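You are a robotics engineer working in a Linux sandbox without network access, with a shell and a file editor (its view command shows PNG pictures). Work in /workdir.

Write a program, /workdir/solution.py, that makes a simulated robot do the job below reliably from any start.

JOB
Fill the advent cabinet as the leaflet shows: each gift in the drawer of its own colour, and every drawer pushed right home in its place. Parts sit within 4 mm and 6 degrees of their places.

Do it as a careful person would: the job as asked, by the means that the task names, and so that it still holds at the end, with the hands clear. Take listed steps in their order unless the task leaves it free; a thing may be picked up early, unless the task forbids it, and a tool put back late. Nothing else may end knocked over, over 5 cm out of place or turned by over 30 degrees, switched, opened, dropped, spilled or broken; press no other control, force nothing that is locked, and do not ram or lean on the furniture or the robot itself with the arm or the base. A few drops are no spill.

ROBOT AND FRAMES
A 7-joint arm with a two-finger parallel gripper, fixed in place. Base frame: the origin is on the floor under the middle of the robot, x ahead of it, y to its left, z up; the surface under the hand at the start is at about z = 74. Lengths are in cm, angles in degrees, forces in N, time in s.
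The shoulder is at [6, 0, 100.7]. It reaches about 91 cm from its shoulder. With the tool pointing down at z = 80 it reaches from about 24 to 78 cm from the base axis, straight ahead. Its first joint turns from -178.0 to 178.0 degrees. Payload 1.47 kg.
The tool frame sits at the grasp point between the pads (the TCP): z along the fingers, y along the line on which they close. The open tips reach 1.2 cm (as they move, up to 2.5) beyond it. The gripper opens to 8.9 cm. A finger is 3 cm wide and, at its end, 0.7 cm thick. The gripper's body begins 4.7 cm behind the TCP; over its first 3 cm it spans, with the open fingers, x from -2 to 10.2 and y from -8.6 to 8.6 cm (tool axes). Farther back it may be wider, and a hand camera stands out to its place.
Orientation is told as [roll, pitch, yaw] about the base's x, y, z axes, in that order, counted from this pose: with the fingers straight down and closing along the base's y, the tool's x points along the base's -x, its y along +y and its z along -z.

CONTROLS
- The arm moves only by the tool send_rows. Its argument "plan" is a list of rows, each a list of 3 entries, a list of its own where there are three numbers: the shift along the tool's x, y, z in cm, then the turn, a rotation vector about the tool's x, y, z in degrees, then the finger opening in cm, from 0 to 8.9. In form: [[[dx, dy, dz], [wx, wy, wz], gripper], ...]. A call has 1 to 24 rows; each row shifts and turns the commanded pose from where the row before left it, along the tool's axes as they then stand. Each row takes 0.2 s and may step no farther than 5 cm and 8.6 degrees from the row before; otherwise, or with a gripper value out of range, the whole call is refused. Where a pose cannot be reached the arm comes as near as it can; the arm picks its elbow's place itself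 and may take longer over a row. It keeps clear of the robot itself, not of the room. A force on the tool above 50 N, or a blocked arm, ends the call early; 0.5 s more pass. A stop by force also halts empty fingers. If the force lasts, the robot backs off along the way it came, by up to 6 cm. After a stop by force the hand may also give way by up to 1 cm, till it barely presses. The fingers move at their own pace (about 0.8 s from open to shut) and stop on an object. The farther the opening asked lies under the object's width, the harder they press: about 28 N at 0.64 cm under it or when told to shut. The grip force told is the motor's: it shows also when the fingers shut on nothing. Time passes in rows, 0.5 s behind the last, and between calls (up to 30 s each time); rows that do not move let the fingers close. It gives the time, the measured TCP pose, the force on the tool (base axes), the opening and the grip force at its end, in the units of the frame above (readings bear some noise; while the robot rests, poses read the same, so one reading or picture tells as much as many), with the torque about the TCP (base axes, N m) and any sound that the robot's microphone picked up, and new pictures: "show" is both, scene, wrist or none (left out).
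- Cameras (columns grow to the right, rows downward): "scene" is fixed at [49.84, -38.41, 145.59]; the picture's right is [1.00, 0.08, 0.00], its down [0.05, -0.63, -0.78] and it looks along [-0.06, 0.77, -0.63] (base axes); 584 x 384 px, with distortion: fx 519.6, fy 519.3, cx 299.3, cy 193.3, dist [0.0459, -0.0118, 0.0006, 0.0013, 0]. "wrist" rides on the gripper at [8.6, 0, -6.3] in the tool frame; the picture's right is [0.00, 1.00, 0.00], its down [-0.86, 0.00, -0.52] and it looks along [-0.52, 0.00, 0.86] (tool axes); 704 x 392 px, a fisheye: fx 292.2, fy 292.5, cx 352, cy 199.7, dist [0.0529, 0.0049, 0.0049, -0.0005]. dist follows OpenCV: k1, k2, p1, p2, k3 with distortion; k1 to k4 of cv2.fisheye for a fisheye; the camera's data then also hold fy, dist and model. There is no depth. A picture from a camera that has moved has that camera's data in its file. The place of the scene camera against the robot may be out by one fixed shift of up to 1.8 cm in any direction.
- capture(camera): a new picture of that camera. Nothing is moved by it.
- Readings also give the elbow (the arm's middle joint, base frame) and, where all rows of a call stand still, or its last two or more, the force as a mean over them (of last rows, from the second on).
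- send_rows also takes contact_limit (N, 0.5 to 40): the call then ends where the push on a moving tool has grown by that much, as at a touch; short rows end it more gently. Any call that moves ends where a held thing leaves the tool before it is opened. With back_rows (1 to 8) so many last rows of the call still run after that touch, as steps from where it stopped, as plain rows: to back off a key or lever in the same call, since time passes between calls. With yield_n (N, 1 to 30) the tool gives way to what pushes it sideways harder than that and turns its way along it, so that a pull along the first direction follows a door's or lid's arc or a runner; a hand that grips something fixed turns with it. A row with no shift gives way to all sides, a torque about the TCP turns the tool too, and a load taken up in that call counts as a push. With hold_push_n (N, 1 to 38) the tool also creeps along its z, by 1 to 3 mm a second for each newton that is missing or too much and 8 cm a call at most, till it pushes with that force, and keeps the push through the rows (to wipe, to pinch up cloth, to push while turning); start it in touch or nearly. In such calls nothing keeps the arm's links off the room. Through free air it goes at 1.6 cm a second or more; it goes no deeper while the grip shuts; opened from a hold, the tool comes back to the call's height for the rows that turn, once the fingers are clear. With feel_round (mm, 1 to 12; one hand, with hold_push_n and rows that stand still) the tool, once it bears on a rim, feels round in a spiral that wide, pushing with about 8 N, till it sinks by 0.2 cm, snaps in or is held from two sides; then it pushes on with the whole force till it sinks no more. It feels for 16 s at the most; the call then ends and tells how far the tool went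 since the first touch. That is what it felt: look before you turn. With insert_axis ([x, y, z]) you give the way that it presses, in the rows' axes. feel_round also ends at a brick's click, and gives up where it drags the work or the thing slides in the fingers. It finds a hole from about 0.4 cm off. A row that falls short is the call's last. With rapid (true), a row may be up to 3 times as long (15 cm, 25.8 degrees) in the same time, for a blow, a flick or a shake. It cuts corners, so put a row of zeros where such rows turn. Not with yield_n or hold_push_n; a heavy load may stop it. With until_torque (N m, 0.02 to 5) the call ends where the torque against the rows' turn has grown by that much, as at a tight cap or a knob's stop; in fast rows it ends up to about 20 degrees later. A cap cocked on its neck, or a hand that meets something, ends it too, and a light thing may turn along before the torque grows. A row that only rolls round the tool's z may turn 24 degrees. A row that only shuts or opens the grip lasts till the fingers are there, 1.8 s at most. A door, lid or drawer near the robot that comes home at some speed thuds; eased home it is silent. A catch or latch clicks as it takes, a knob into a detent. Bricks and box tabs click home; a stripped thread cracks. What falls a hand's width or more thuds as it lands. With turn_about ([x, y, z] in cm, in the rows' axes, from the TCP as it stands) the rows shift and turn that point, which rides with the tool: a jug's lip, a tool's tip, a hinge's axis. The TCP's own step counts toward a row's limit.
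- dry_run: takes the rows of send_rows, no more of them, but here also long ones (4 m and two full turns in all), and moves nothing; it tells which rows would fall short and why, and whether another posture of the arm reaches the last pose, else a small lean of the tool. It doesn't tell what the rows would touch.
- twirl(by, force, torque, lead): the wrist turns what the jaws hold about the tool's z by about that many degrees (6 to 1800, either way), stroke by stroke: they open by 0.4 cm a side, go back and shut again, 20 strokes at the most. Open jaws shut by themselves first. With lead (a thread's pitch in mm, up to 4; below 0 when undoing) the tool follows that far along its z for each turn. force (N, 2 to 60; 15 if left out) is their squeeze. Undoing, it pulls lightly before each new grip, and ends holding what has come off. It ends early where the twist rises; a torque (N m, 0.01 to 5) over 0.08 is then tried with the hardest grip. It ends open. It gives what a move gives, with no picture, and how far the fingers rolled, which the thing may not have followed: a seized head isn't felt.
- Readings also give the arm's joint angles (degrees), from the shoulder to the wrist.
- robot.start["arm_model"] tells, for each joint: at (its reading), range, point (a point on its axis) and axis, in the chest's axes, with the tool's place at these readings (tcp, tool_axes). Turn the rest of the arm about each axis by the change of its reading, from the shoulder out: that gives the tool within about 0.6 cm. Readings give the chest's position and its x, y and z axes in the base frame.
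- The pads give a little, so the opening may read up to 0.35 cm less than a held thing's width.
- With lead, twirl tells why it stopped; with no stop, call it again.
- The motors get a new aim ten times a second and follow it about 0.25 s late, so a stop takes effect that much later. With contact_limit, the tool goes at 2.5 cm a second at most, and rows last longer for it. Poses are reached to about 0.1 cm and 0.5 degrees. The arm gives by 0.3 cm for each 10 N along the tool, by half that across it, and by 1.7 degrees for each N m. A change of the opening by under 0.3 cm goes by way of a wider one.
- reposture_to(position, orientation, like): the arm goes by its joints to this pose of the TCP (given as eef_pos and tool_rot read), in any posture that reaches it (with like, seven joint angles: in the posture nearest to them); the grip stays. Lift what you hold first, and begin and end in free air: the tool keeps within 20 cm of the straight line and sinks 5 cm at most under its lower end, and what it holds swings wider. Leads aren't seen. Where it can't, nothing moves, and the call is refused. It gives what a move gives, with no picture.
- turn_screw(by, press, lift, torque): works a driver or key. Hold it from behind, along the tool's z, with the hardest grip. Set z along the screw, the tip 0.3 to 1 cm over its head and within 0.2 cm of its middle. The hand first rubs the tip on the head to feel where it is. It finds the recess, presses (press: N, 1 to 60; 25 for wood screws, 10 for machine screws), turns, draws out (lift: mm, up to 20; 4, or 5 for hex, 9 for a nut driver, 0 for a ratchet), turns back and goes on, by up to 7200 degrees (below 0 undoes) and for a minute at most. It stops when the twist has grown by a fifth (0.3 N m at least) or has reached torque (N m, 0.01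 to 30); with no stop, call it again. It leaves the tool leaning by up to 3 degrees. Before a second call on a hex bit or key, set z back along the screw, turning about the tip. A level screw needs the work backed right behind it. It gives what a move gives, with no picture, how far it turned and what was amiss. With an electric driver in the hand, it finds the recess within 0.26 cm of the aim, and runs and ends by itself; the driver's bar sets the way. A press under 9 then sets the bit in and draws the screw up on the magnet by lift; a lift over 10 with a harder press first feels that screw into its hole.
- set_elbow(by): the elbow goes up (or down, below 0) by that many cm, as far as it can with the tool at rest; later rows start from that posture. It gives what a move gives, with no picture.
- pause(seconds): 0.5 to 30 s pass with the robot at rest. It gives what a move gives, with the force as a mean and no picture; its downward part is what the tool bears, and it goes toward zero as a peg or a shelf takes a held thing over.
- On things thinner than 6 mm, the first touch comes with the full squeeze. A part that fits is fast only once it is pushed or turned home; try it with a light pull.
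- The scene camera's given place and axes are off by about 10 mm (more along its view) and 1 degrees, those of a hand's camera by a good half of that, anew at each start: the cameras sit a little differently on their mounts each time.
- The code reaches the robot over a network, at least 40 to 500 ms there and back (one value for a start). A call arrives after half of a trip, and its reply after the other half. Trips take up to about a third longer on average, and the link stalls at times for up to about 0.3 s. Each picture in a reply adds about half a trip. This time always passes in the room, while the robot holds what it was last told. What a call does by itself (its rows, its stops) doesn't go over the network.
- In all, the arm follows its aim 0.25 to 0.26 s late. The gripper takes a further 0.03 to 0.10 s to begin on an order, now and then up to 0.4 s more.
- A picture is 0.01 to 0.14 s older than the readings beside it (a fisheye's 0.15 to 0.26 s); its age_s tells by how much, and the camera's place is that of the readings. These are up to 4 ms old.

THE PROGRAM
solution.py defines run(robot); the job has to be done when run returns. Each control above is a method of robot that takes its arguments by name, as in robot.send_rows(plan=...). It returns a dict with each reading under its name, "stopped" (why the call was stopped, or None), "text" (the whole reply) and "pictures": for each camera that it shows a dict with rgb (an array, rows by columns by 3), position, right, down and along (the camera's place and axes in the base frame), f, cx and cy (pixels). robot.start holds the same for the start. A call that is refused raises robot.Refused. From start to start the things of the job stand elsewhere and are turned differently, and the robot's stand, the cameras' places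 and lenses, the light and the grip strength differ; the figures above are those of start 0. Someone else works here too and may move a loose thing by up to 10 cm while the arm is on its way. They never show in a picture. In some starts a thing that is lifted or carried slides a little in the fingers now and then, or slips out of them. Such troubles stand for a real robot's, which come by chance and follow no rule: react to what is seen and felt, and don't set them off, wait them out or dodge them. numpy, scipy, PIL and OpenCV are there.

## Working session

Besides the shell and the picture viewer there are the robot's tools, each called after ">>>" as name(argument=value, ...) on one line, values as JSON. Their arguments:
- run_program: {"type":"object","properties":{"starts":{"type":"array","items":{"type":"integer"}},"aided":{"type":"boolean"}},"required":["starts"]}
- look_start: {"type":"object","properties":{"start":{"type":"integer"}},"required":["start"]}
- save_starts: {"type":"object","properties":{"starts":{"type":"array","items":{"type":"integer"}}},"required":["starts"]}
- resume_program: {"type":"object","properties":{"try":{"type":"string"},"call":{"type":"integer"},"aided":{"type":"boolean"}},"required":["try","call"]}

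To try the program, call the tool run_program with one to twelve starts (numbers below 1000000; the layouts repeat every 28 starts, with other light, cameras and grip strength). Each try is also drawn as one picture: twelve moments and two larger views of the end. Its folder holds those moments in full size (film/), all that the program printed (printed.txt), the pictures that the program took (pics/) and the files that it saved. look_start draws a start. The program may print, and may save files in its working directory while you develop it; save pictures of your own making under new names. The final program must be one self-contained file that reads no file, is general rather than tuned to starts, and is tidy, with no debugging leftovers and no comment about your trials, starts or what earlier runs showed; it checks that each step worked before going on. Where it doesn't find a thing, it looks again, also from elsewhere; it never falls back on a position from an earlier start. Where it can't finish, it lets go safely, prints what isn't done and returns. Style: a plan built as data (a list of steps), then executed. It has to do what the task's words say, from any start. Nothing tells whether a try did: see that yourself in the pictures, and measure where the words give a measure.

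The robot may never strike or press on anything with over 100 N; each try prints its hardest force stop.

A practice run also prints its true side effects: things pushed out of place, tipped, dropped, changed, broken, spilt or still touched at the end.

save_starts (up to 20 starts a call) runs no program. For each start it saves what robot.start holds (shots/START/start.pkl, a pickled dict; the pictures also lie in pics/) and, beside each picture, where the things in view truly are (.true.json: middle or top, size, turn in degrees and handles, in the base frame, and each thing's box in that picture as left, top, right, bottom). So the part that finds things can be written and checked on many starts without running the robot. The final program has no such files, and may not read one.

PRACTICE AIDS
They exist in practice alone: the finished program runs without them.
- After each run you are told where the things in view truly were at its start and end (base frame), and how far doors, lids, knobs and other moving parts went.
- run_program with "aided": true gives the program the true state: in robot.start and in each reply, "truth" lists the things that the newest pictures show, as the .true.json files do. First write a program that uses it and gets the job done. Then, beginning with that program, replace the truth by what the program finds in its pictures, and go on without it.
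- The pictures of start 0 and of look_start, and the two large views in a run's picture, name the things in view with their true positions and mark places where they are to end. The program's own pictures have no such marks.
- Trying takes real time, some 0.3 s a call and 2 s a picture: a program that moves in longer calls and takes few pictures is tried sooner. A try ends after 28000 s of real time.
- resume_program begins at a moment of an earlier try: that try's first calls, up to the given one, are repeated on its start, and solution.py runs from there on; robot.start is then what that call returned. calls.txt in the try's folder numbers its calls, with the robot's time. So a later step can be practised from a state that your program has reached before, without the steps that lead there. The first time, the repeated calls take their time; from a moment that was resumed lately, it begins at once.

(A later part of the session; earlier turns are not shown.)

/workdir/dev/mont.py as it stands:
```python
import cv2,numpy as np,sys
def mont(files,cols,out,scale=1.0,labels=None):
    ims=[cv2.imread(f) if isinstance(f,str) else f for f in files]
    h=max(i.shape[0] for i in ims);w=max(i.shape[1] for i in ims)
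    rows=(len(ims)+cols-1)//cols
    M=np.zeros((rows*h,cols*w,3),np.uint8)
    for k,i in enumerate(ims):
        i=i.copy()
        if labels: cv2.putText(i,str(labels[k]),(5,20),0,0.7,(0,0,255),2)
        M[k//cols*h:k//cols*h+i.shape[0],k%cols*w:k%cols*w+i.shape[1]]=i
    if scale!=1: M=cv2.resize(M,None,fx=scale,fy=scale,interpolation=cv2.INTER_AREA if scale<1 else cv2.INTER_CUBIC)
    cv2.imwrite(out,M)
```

View /workdir/dev/sc0.png

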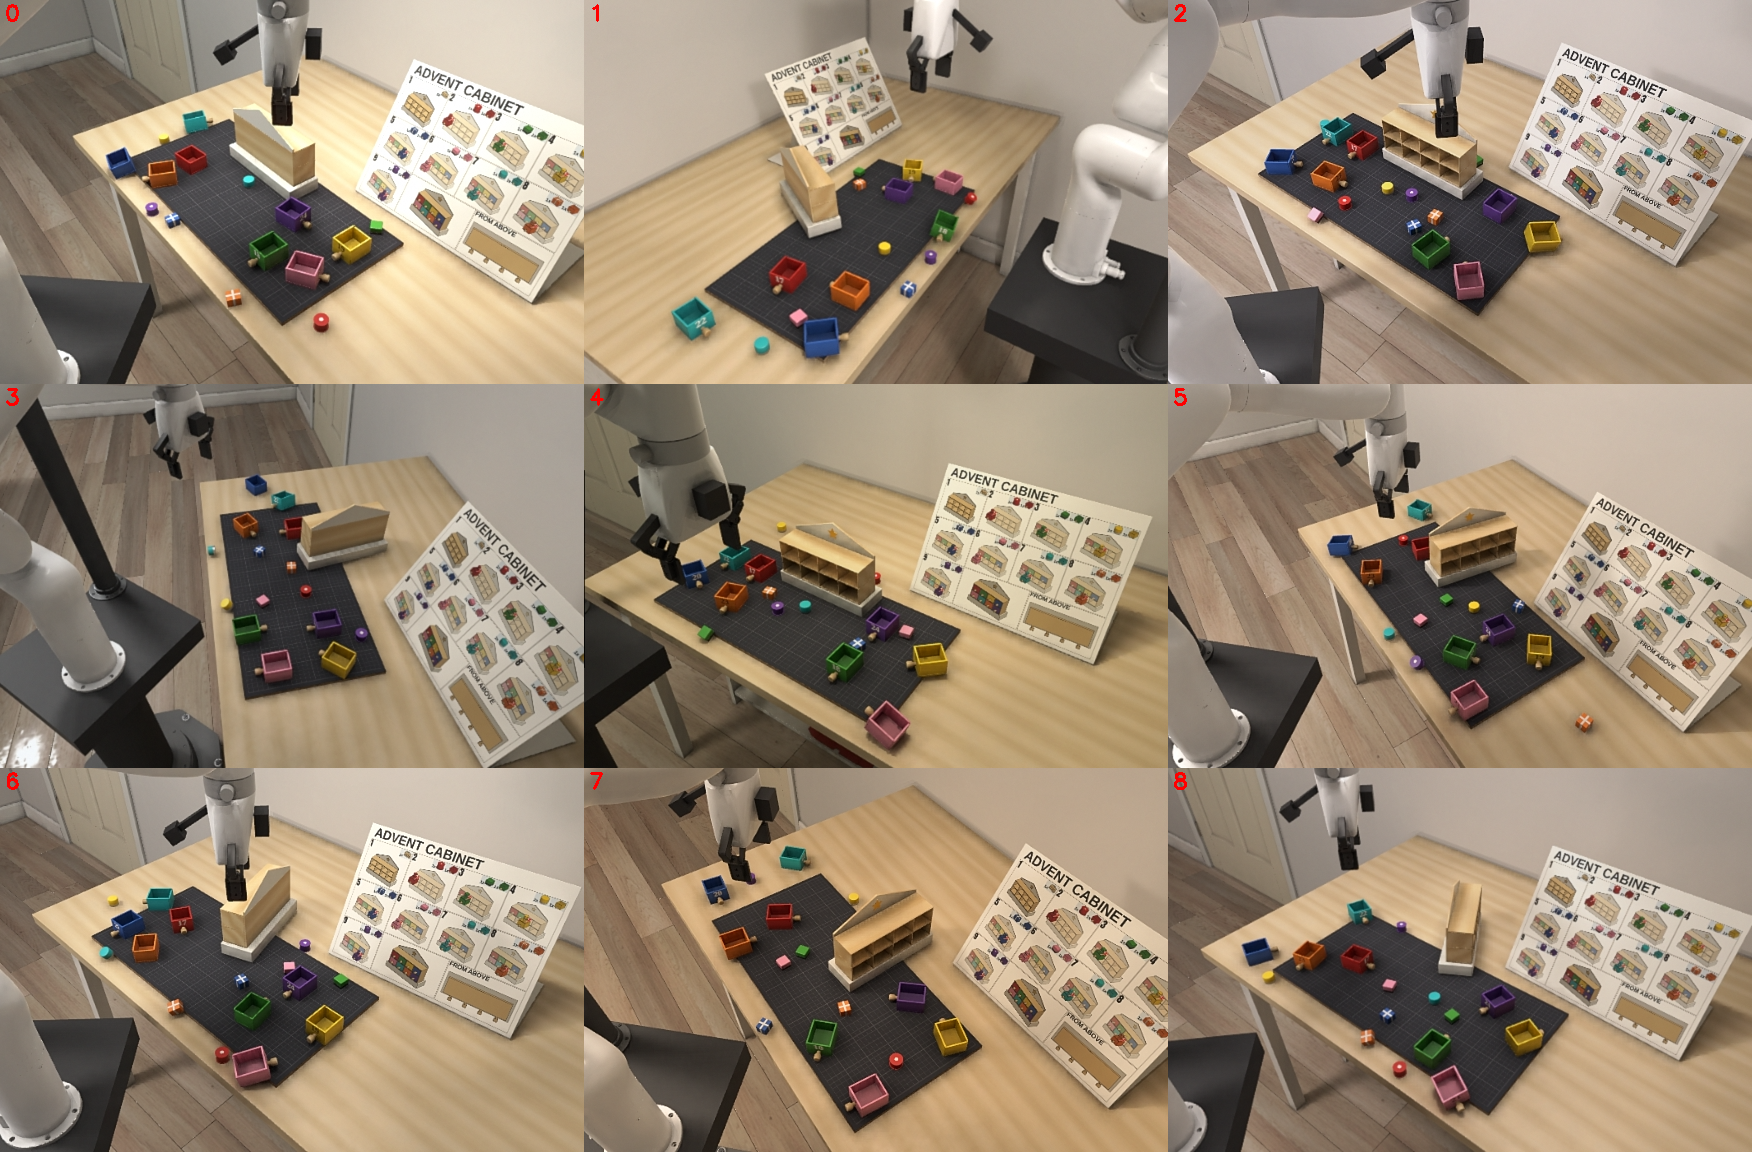

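View /workdir/dev/wr0.png

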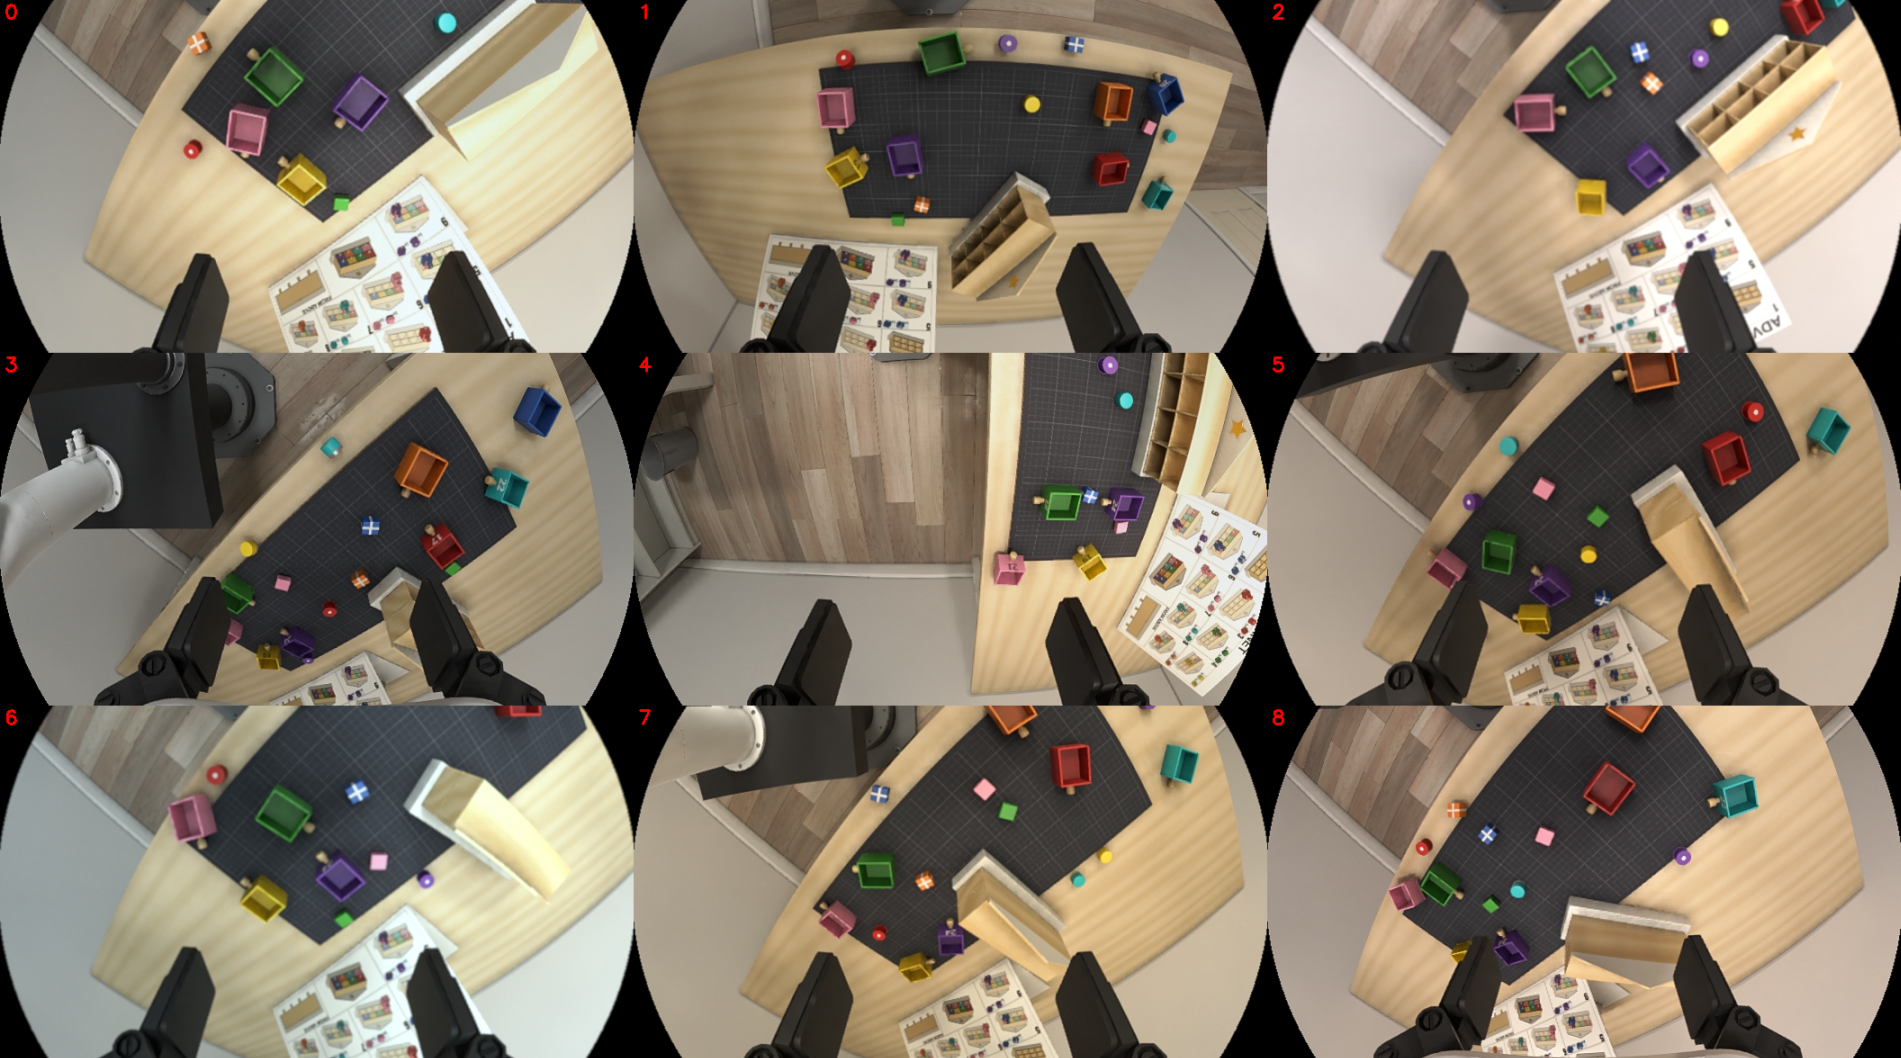

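View /workdir/dev/sc1.png

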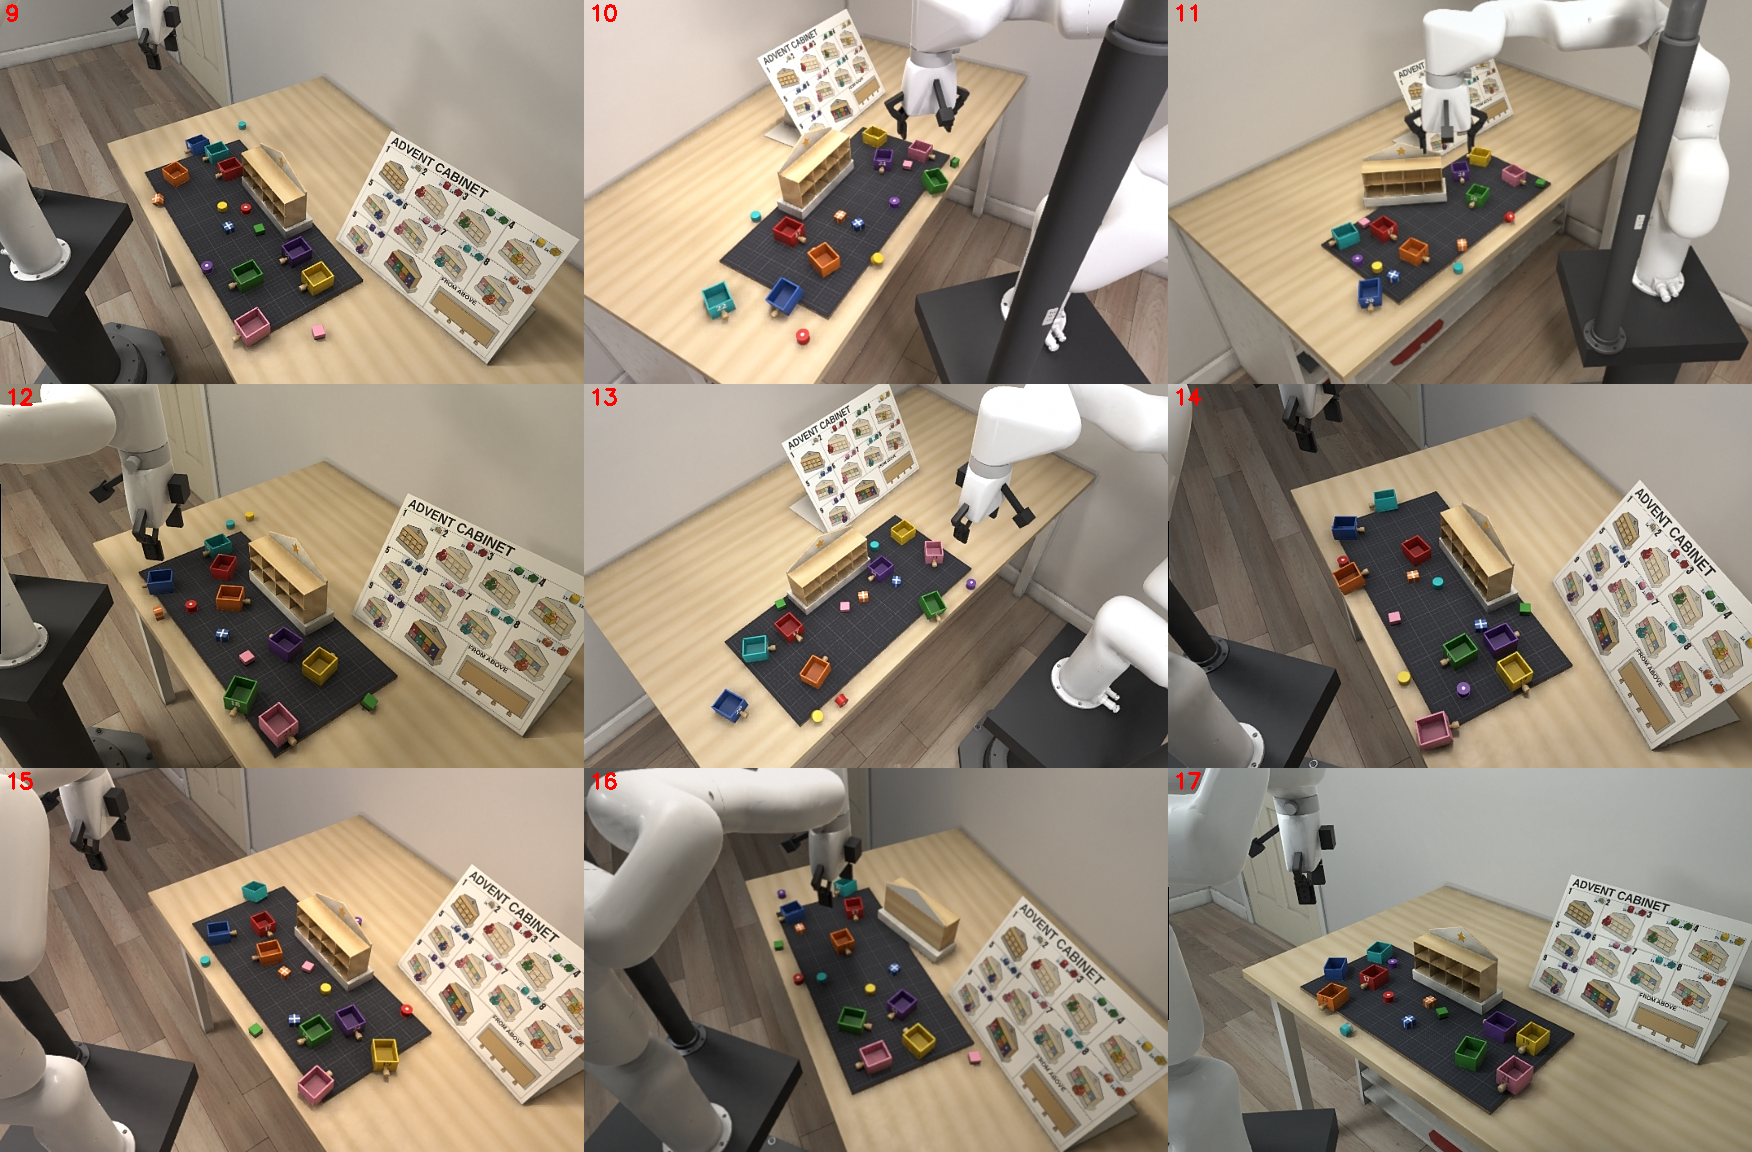

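View /workdir/dev/sc2.png

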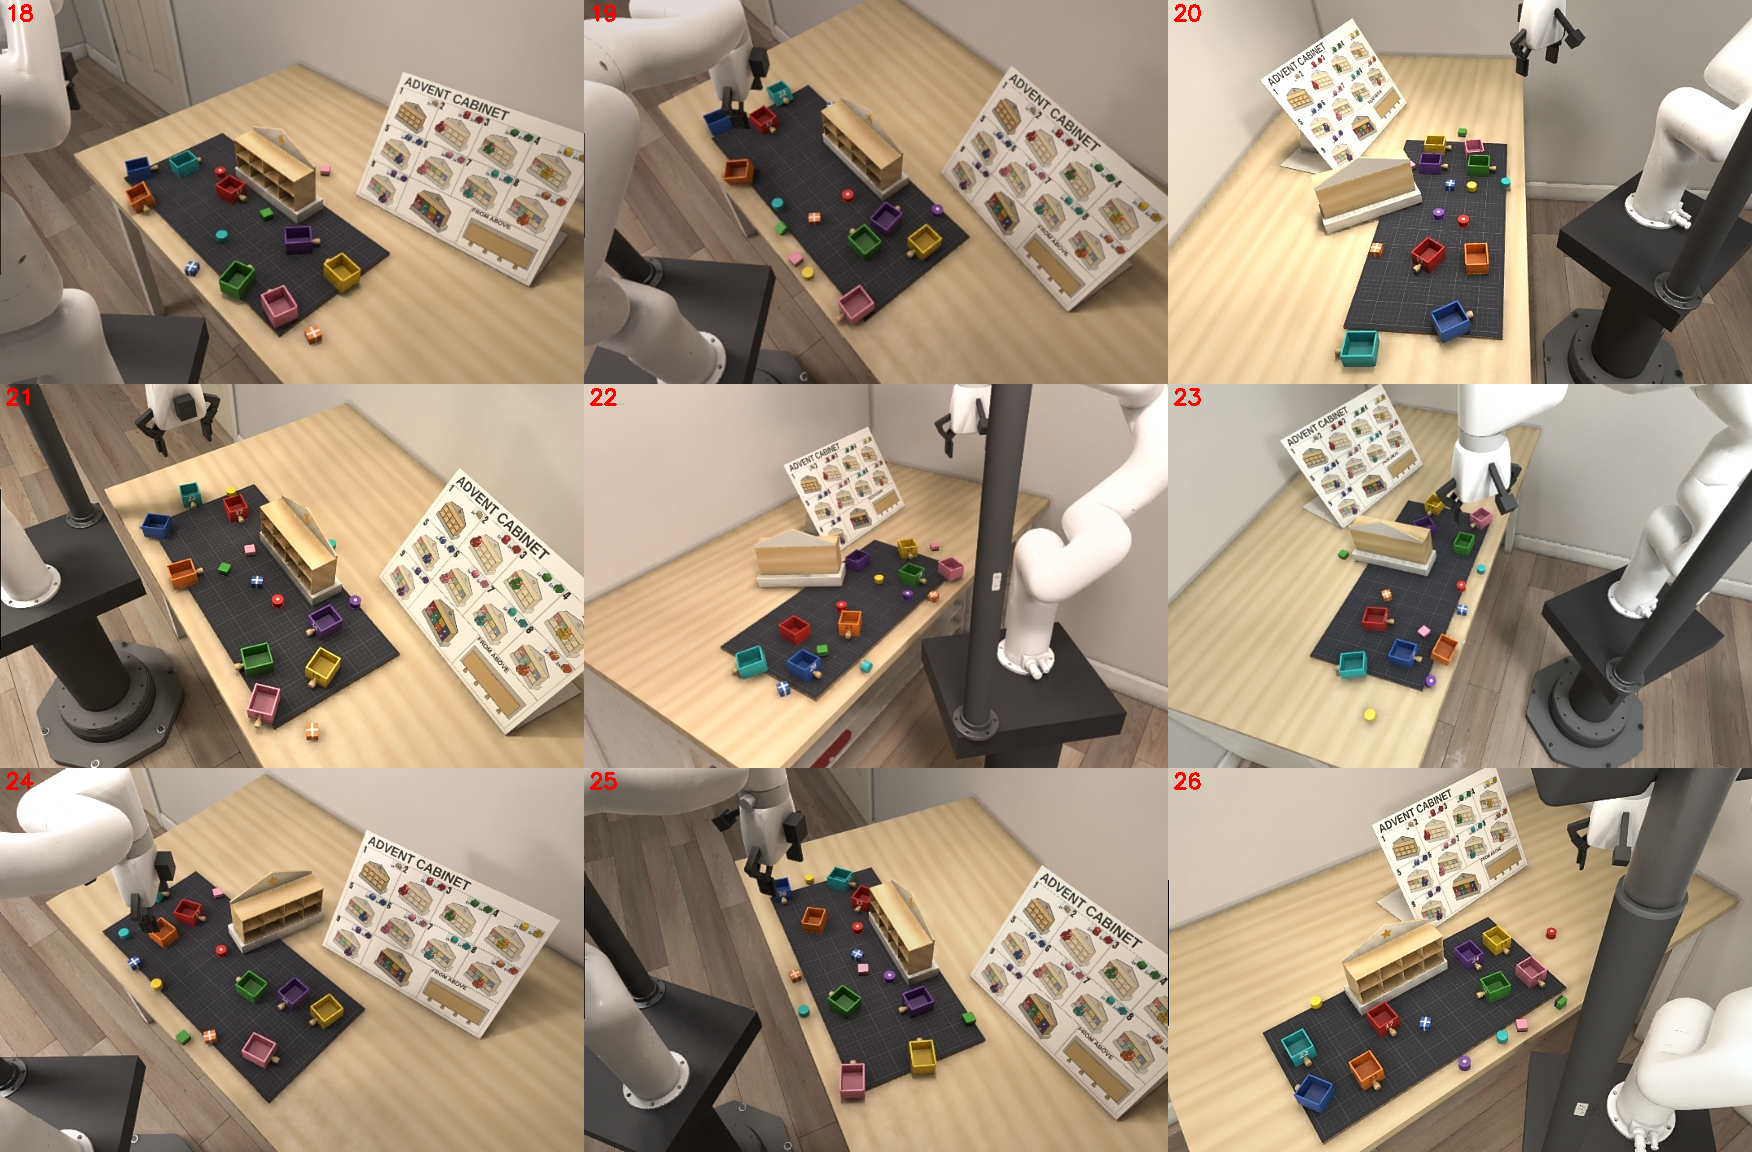

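```bash
cd /workdir; cat > dev/base.py <<'E'
import numpy as np, cv2, pickle, json
from scipy.spatial.transform import Rotation as Rot
R0=np.diag([-1.,1.,-1.])
def rot_of(rpy): return Rot.from_euler('xyz',rpy,degrees=True).as_matrix()@R0
def rpy_of(R): return Rot.from_matrix(R@R0).as_euler('xyz',degrees=True)
def unproject(pic,uv):
    uv=np.asarray(uv,float).reshape(-1,1,2)
    K=np.array([[pic['f'],0,pic['cx']],[0,pic['fy'],pic['cy']],[0,0,1.]])
    if pic['model']=='fisheye': n=cv2.fisheye.undistortPoints(uv,K,np.array(pic['dist'],float))
    else: n=cv2.undistortPoints(uv,K,np.array(pic['dist'],float))
    n=n.reshape(-1,2)
    d=n[:,:1]*np.array(pic['right'])+n[:,1:]*np.array(pic['down'])+np.array(pic['along'])
    return d/np.linalg.norm(d,axis=1,keepdims=True)
def onz(pic,uv,z):
    d=unproject(pic,uv);p=np.array(pic['position']);return p+d*((z-p[2])/d[:,2])[:,None]
def project(pic,P):
    P=np.asarray(P,float).reshape(-1,3)-np.array(pic['position'])
    c=P@np.array([pic['right'],pic['down'],pic['along']]).T
    k=pic['dist']
    if pic['model']=='fisheye':
        r=np.hypot(c[:,0],c[:,1])+1e-12;t=np.arctan2(r,c[:,2]);t2=t*t
        s=t*(1+t2*(k[0]+t2*(k[1]+t2*(k[2]+t2*k[3]))))/r
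        x,y=c[:,0]*s,c[:,1]*s
    else:
        a,b=c[:,0]/c[:,2],c[:,1]/c[:,2];r2=a*a+b*b;s=1+r2*(k[0]+r2*(k[1]+r2*k[4]))
        x=a*s+2*k[2]*a*b+k[3]*(r2+2*a*a);y=b*s+k[2]*(r2+2*b*b)+2*k[3]*a*b
    return np.stack([x*pic['f']+pic['cx'],y*pic['fy']+pic['cy']],1)
class Arm:
    def __init__(s,robot):
        s.r=robot;s.last=robot.start;s.g=8.9;s.log=[]
    @property
    def p(s): return np.array(s.last['eef_pos'],float)
    @property
    def R(s): return rot_of(s.last['tool_rot'])
    def rows(s,p0,R0_,p,R,g,step=4.5,turn=8.):
        rv=Rot.from_matrix(R0_.T@R).as_rotvec()
        n=max(1,int(np.ceil(max(np.linalg.norm(p-p0)/step,np.degrees(np.linalg.norm(rv))/turn))))
        out=[];Rc=R0_
        for i in range(n):
            out.append([(Rc.T@(p-p0)/n).tolist(),np.degrees(rv/n).tolist(),float(g)])
            Rc=Rc@Rot.from_rotvec(rv/n).as_matrix()
        return out
    def go(s,p,R=None,g=None,show='none',step=4.5,turn=8.,**kw):
        if g is not None:s.g=g
        if R is None:R=s.R
        rows=s.rows(s.p,s.R,np.array(p,float),R,s.g,step,turn)
        while rows:
            s.last=s.r.send_rows(plan=rows[:24],show=show if len(rows)<=24 else 'none',**kw);rows=rows[24:]
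            if s.last['stopped']: print('STOP',s.last['stopped']);break
        if show!='none': s.log.append(s.last)
        return s.last
    def save(s,name='log.pkl'): pickle.dump(s.log,open(name,'wb'))
def Rz(a): return Rot.from_euler('z',a,degrees=True).as_matrix()
def Ry(a): return Rot.from_euler('y',a,degrees=True).as_matrix()
def Rx(a): return Rot.from_euler('x',a,degrees=True).as_matrix()
def tool(yaw,lean=0): return Rz(yaw)@Ry(-lean)@R0
CAM=np.array([8.6,0,-6.3])
E
cd dev; python3 -c "
from base import *
d=pickle.load(open('../shots/2/start.pkl','rb'));s=d['pictures']['scene'];w=d['pictures']['wrist']
print(onz(s,[[342,165],[506,264]],74.5))
print(onz(s,[[90,174],[311,313],[390,215]],74.9))
for z in (95,100,105): print(onz(s,[[394,44]],z))
print(tool(0,30))
"
```

```text
[[58.6673241  50.89383329 74.5       ]
 [84.08150009 18.25360938 74.5       ]]
[[ 1.37902381 55.30881016 74.9       ]
 [45.29770517 12.26397582 74.9       ]
 [65.38698861 33.45797612 74.9       ]]
[[72.98735481 67.85994939 95.        ]]
[[ 69.90052533  58.98457625 100.        ]]
[[ 66.81369584  50.1092031  105.        ]]
[[-0.8660254  0.         0.5      ]
 [ 0.         1.         0.       ]
 [-0.5        0.        -0.8660254]]
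```

```bash
cd /workdir; cat dev/base.py > solution.py; cat >> solution.py <<'E'
def run(robot):
    a=Arm(robot)
    u=np.array([0.614,-0.789,0]);h=np.array([0.789,0.614,0]);up=h*0.6+np.array([0,0,0.8]);n=-h*0.8+np.array([0,0,0.6])
    o=np.array([58.7,50.9,74.5])
    R=tool(38,10)
    for (x,y) in [(8,22),(20,22),(33,22),(33,12),(20,12),(10,14)]:
        c=o+u*x+up*(y+1)+n*19
        p=c-R@CAM
        print(p)
        r=a.go(p,R,show='wrist');print(r['text'])
    a.save()
E
```

```text
(no output)
```

>>> run_program(starts=[2], aided=true)

```text
start 2: the program ran to its end; ended at 11 s after 6 calls; force stops 0; side effects: none; picture: runs/004_start2/film.png
truly, at the start (base frame, cm): advent cabinet middle [40.6, 50.5, 83.5], turned -45.0 degrees; red drawer middle [24.5, 59.1, 76.7], turned -45.0 degrees; red ribbon reel middle [21.1, 41.4, 75.8], turned 29.0 degrees; green drawer middle [38.7, 25.9, 76.7], turned 127.0 degrees; green ink cube middle [51.3, 52.2, 74.9], turned -145.0 degrees; yellow drawer middle [61.1, 25.7, 76.5], turned 91.0 degrees; yellow glitter pot middle [30.3, 44.5, 75.9], turned 72.0 degrees; blue drawer middle [7.5, 55.9, 76.7], turned 80.0 degrees; blue tiny parcel middle [35.1, 32.5, 75.8], turned -160.0 degrees; pink drawer middle [44.1, 17.9, 76.7], turned 179.0 degrees; pink ink cube middle [15.0, 39.1, 75.3], turned 46.0 degrees; teal drawer middle [18.3, 65.3, 76.7], turned -45.0 degrees; teal glitter pot middle [15.5, 71.1, 75.0], turned 5.0 degrees; orange drawer middle [18.2, 49.1, 76.7], turned 56.0 degrees; orange tiny parcel middle [39.7, 34.6, 75.8], turned 50.0 degrees; purple drawer middle [54.1, 35.7, 76.7], turned 134.0 degrees
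truly, at the end (base frame, cm): advent cabinet middle [40.6, 50.5, 83.5], turned -45.0 degrees; red ribbon reel middle [21.1, 41.4, 75.8], turned 29.0 degrees; green drawer middle [38.7, 25.9, 76.7], turned 127.0 degrees; green ink cube middle [51.3, 52.2, 74.9], turned -145.0 degrees; yellow drawer middle [61.1, 25.7, 76.5], turned 91.0 degrees; blue drawer middle [7.5, 55.9, 76.7], turned 80.0 degrees; blue tiny parcel middle [35.1, 32.5, 75.8], turned -160.0 degrees; pink drawer middle [44.1, 17.9, 76.7], turned 179.0 degrees; teal glitter pot middle [15.5, 71.1, 75.0], turned 5.0 degrees; orange tiny parcel middle [39.7, 34.6, 75.8], turned 50.0 degrees; purple drawer middle [54.1, 35.7, 76.7], turned 134.0 degrees; advent cabinet leaflet middle [79.1, 39.0, 87.3], turned -52.0 degrees; black project board middle [33.6, 43.5, 74.4], turned -45.0 degrees
hed; short by 3.5 cm and 2.0 degrees)
joints allow a turn about the tool's z of: [350.0, 0.0]
chest position: [-0.02, -0.01, 100.69]
chest axes: [[1.0, 0.0, 0.0], [0.0, 1.0, 0.0], [0.0, 0.0, 1.0]]
[85.39340703 29.89117398 99.58908548]
t: 5.0
eef_pos: [62.5, 42.16, 102.51]
tool_rot: [0.7, -7.5, 28.0]
wrist_force: [-0.6, 0.2, 0.4]
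ft_torque: [0.04, -0.01, -0.06]
opening: 8.9
grasp_force: 0.0
joint angles: [37.2, 58.0, -1.8, 20.9, 1.1, 93.6, -171.5]
elbow: [28.02, 16.28, 111.81]
out of reach, approached as far as the arm can: row 1 (row 1: the arm is stretched; short by 3.9 cm and 1.0 degrees)
joints allow a turn about the tool's z of: [350.0, 0.0]
chest position: [-0.02, -0.01, 100.69]
chest axes: [[1.0, 0.0, 0.0], [0.0, 1.0, 0.0], [0.0, 0.0, 1.0]]
[80.65940703 26.20717398 91.58908548]
t: 7.1
eef_pos: [67.63, 37.36, 99.15]
tool_rot: [0.6, -8.2, 31.0]
wrist_force: [0.2, 0.2, 0.8]
ft_torque: [0.01, 0.01, 0.0]
opening: 8.9
grasp_force: 0.1
joint angles: [25.4, 58.4, 22.2, 27.8, -18.9, 87.3, -175.5]
elbow: [29.98, 13.29, 111.88]
out of reach, approached as far as the arm can: row 2 (row 2: joint 7 at its end (1 is at the shoulder); short by 1.1 cm and 1.0 degrees)
joints allow a turn about the tool's z of: [360.0, 0.0]
chest position: [-0.02, -0.01, 100.69]
chest axes: [[1.0, 0.0, 0.0], [0.0, 1.0, 0.0], [0.0, 0.0, 1.0]]
[72.67740703 36.46417398 91.58908548]
t: 8.6
eef_pos: [68.85, 37.09, 97.38]
tool_rot: [0.6, -8.8, 32.5]
wrist_force: [0.7, 0.2, -1.7]
ft_torque: [0.01, 0.03, -0.01]
opening: 8.9
grasp_force: 0.1
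joint angles: [23.6, 63.2, 32.6, 23.4, -28.9, 87.8, -176.4]
elbow: [30.66, 14.02, 109.69]
out of reach, approached as far as the arm can: row 1 (row 1: joint 7 at its end (1 is at the shoulder); short by 1.1 cm and 1.0 degrees)
joints allow a turn about the tool's z of: [350.0, 0.0]
chest position: [-0.01, -0.01, 100.69]
chest axes: [[1.0, 0.0, 0.0], [0.0, 1.0, 0.0], [0.0, 0.0, 1.0]]
[67.48420703 45.09097398 93.18908548]
t: 10.5
eef_pos: [68.56, 38.68, 96.66]
tool_rot: [0.2, -9.6, 33.7]
wrist_force: [0.4, -0.1, 0.5]
ft_torque: [0.01, 0.01, -0.02]
opening: 8.9
grasp_force: 0.1
joint angles: [25.5, 65.0, 33.5, 21.5, -30.7, 87.1, -176.5]
elbow: [30.31, 15.08, 109.0]
out of reach, approached as far as the arm can: row 1 (row 1: joint 7 at its end (1 is at the shoulder); short by 1.0 cm and 1.0 degrees)
joints allow a turn about the tool's z of: [350.0, 0.0]
chest position: [-0.02, -0.01, 100.69]
chest axes: [[1.0, 0.0, 0.0], [0.0, 1.0, 0.0], [0.0, 0.0, 1.0]]
```

```bash
cd /workdir; ls runs/004_start2 runs/004_start2/pics; cat runs/004_start2/calls.txt | cut -c1-200; cd dev; python3 -c "
from base import *
from mont import *
L=pickle.load(open('../runs/004_start2/log.pkl','rb'))
print([ (k,v) for k,v in L[0].items() if k not in('text','pictures','truth','wrist','scene')])
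print([t for t in L[1]['truth']] [-3:] if isinstance(L[1]['truth'],list) else L[1]['truth'])
mont([cv2.rotate(l['pictures']['wrist']['rgb'][:,:,::-1].copy(),cv2.ROTATE_180) for l in L[:4]],2,'t.png',1.3)
"
```

```text
runs/004_start2:
calls.txt
film
film.png
log.pkl
pics
printed.txt
solution.py

runs/004_start2/pics:
000_scene.json
000_scene.png
000_wrist.json
000_wrist.png
001_wrist.json
001_wrist.png
002_wrist.json
002_wrist.png
003_wrist.json
003_wrist.png
004_wrist.json
004_wrist.png
006_wrist.json
006_wrist.png
007_wrist.json
007_wrist.png
1 2.6 s send_rows
2 3.8 s send_rows
3 5.0 s send_rows
4 7.1 s send_rows
5 8.6 s send_rows
6 10.5 s send_rows
[('stopped', None), ('t', 2.6), ('eef_pos', [61.95, 42.62, 102.85]), ('tool_rot', [0.7, -7.5, 27.5]), ('wrist_force', [-0.1, 0.2, -0.2]), ('ft_torque', [-0.01, 0.01, 0.0]), ('opening', 8.9), ('grasp_force', 0.0), ('joint angles', [37.9, 58.6, -2.0, 19.2, 1.1, 94.7, -170.4]), ('elbow', [27.94, 16.89, 111.33]), ('out of reach, approached as far as the arm can', 'row 8 (row 8: the arm is stretched; short by 3.0 cm and 3.0 degrees)'), ("joints allow a turn about the tool's z of", [350.0, 0.0]), ('chest position', [-0.02, -0.01, 100.69]), ('chest axes', [[1.0, 0.0, 0.0], [0.0, 1.0, 0.0], [0.0, 0.0, 1.0]])]
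[{'name': 'orange drawer', 'centre': [18.2, 49.1, 76.7], 'size': [4.8, 7.4, 3.6], 'yaw': 56.0, 'tilt': 0, 'foot_top_z': [74.9, 78.5]}, {'name': 'orange tiny parcel', 'centre': [39.7, 34.6, 75.8], 'size': [2.5, 2.2, 1.8], 'yaw': 50.0, 'tilt': 0, 'foot_top_z': [74.9, 76.7]}, {'name': 'purple drawer', 'centre': [54.1, 35.7, 76.7], 'size': [4.8, 7.4, 3.6], 'yaw': 134.0, 'tilt': 0, 'foot_top_z': [74.9, 78.5]}]
```

View /workdir/dev/t.png

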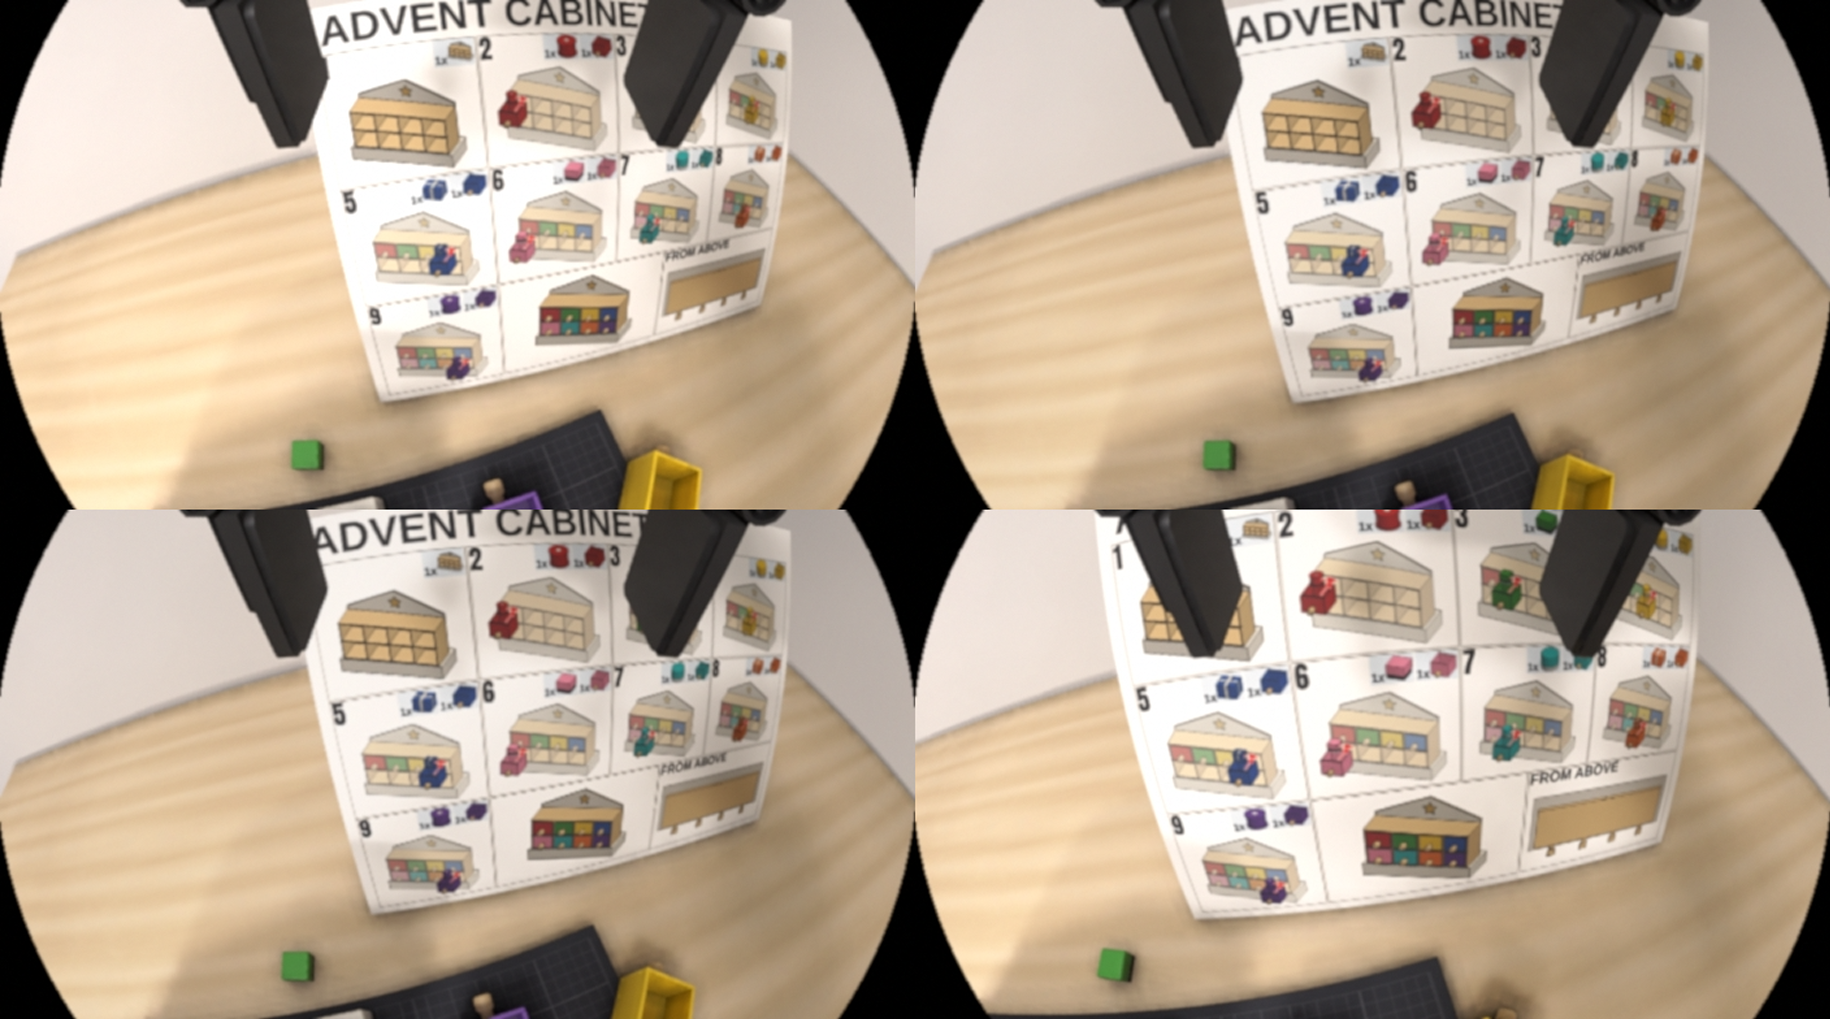

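View /workdir/runs/004_start2/film.png

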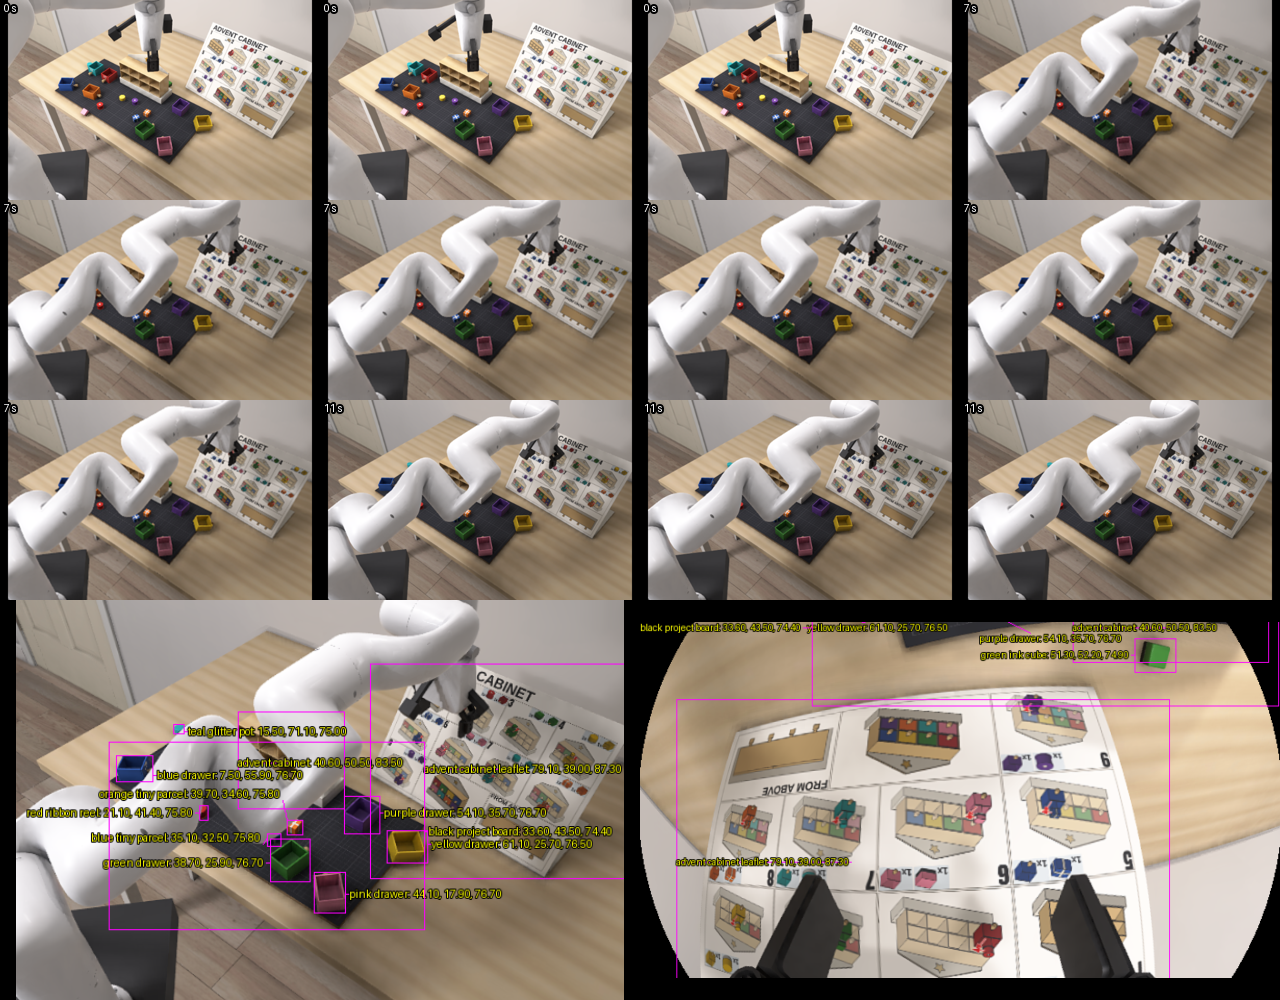

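```bash
cd /workdir; ls runs/004_start2/film; cd dev; python3 -c "
from base import *
L=pickle.load(open('../runs/004_start2/log.pkl','rb'))
for t in L[-1]['truth']:
    if 'leaf' in t['name'] or 'board' in t['name'] or 'cab' in t['name']: print(t)
u=np.array([0.614,-0.789,0]);h=np.array([0.789,0.614,0])
pic=L[-1]['pictures']['wrist']
im=cv2.rotate(pic['rgb'][:,:,::-1].copy(),cv2.ROTATE_180)
cv2.imwrite('t.png',cv2.resize(im[0:300,130:640],None,fx=3,fy=3,interpolation=cv2.INTER_CUBIC))
"
```

```text
00_0s.png
01_0s.png
02_0s.png
03_7s.png
04_7s.png
05_7s.png
06_7s.png
07_7s.png
08_7s.png
09_11s.png
10_11s.png
11_11s.png
{'name': 'advent cabinet', 'centre': [40.6, 50.5, 83.5], 'size': [23.4, 7.9, 17.1], 'yaw': -45.0, 'tilt': 0, 'foot_top_z': [74.9, 92.0]}
```

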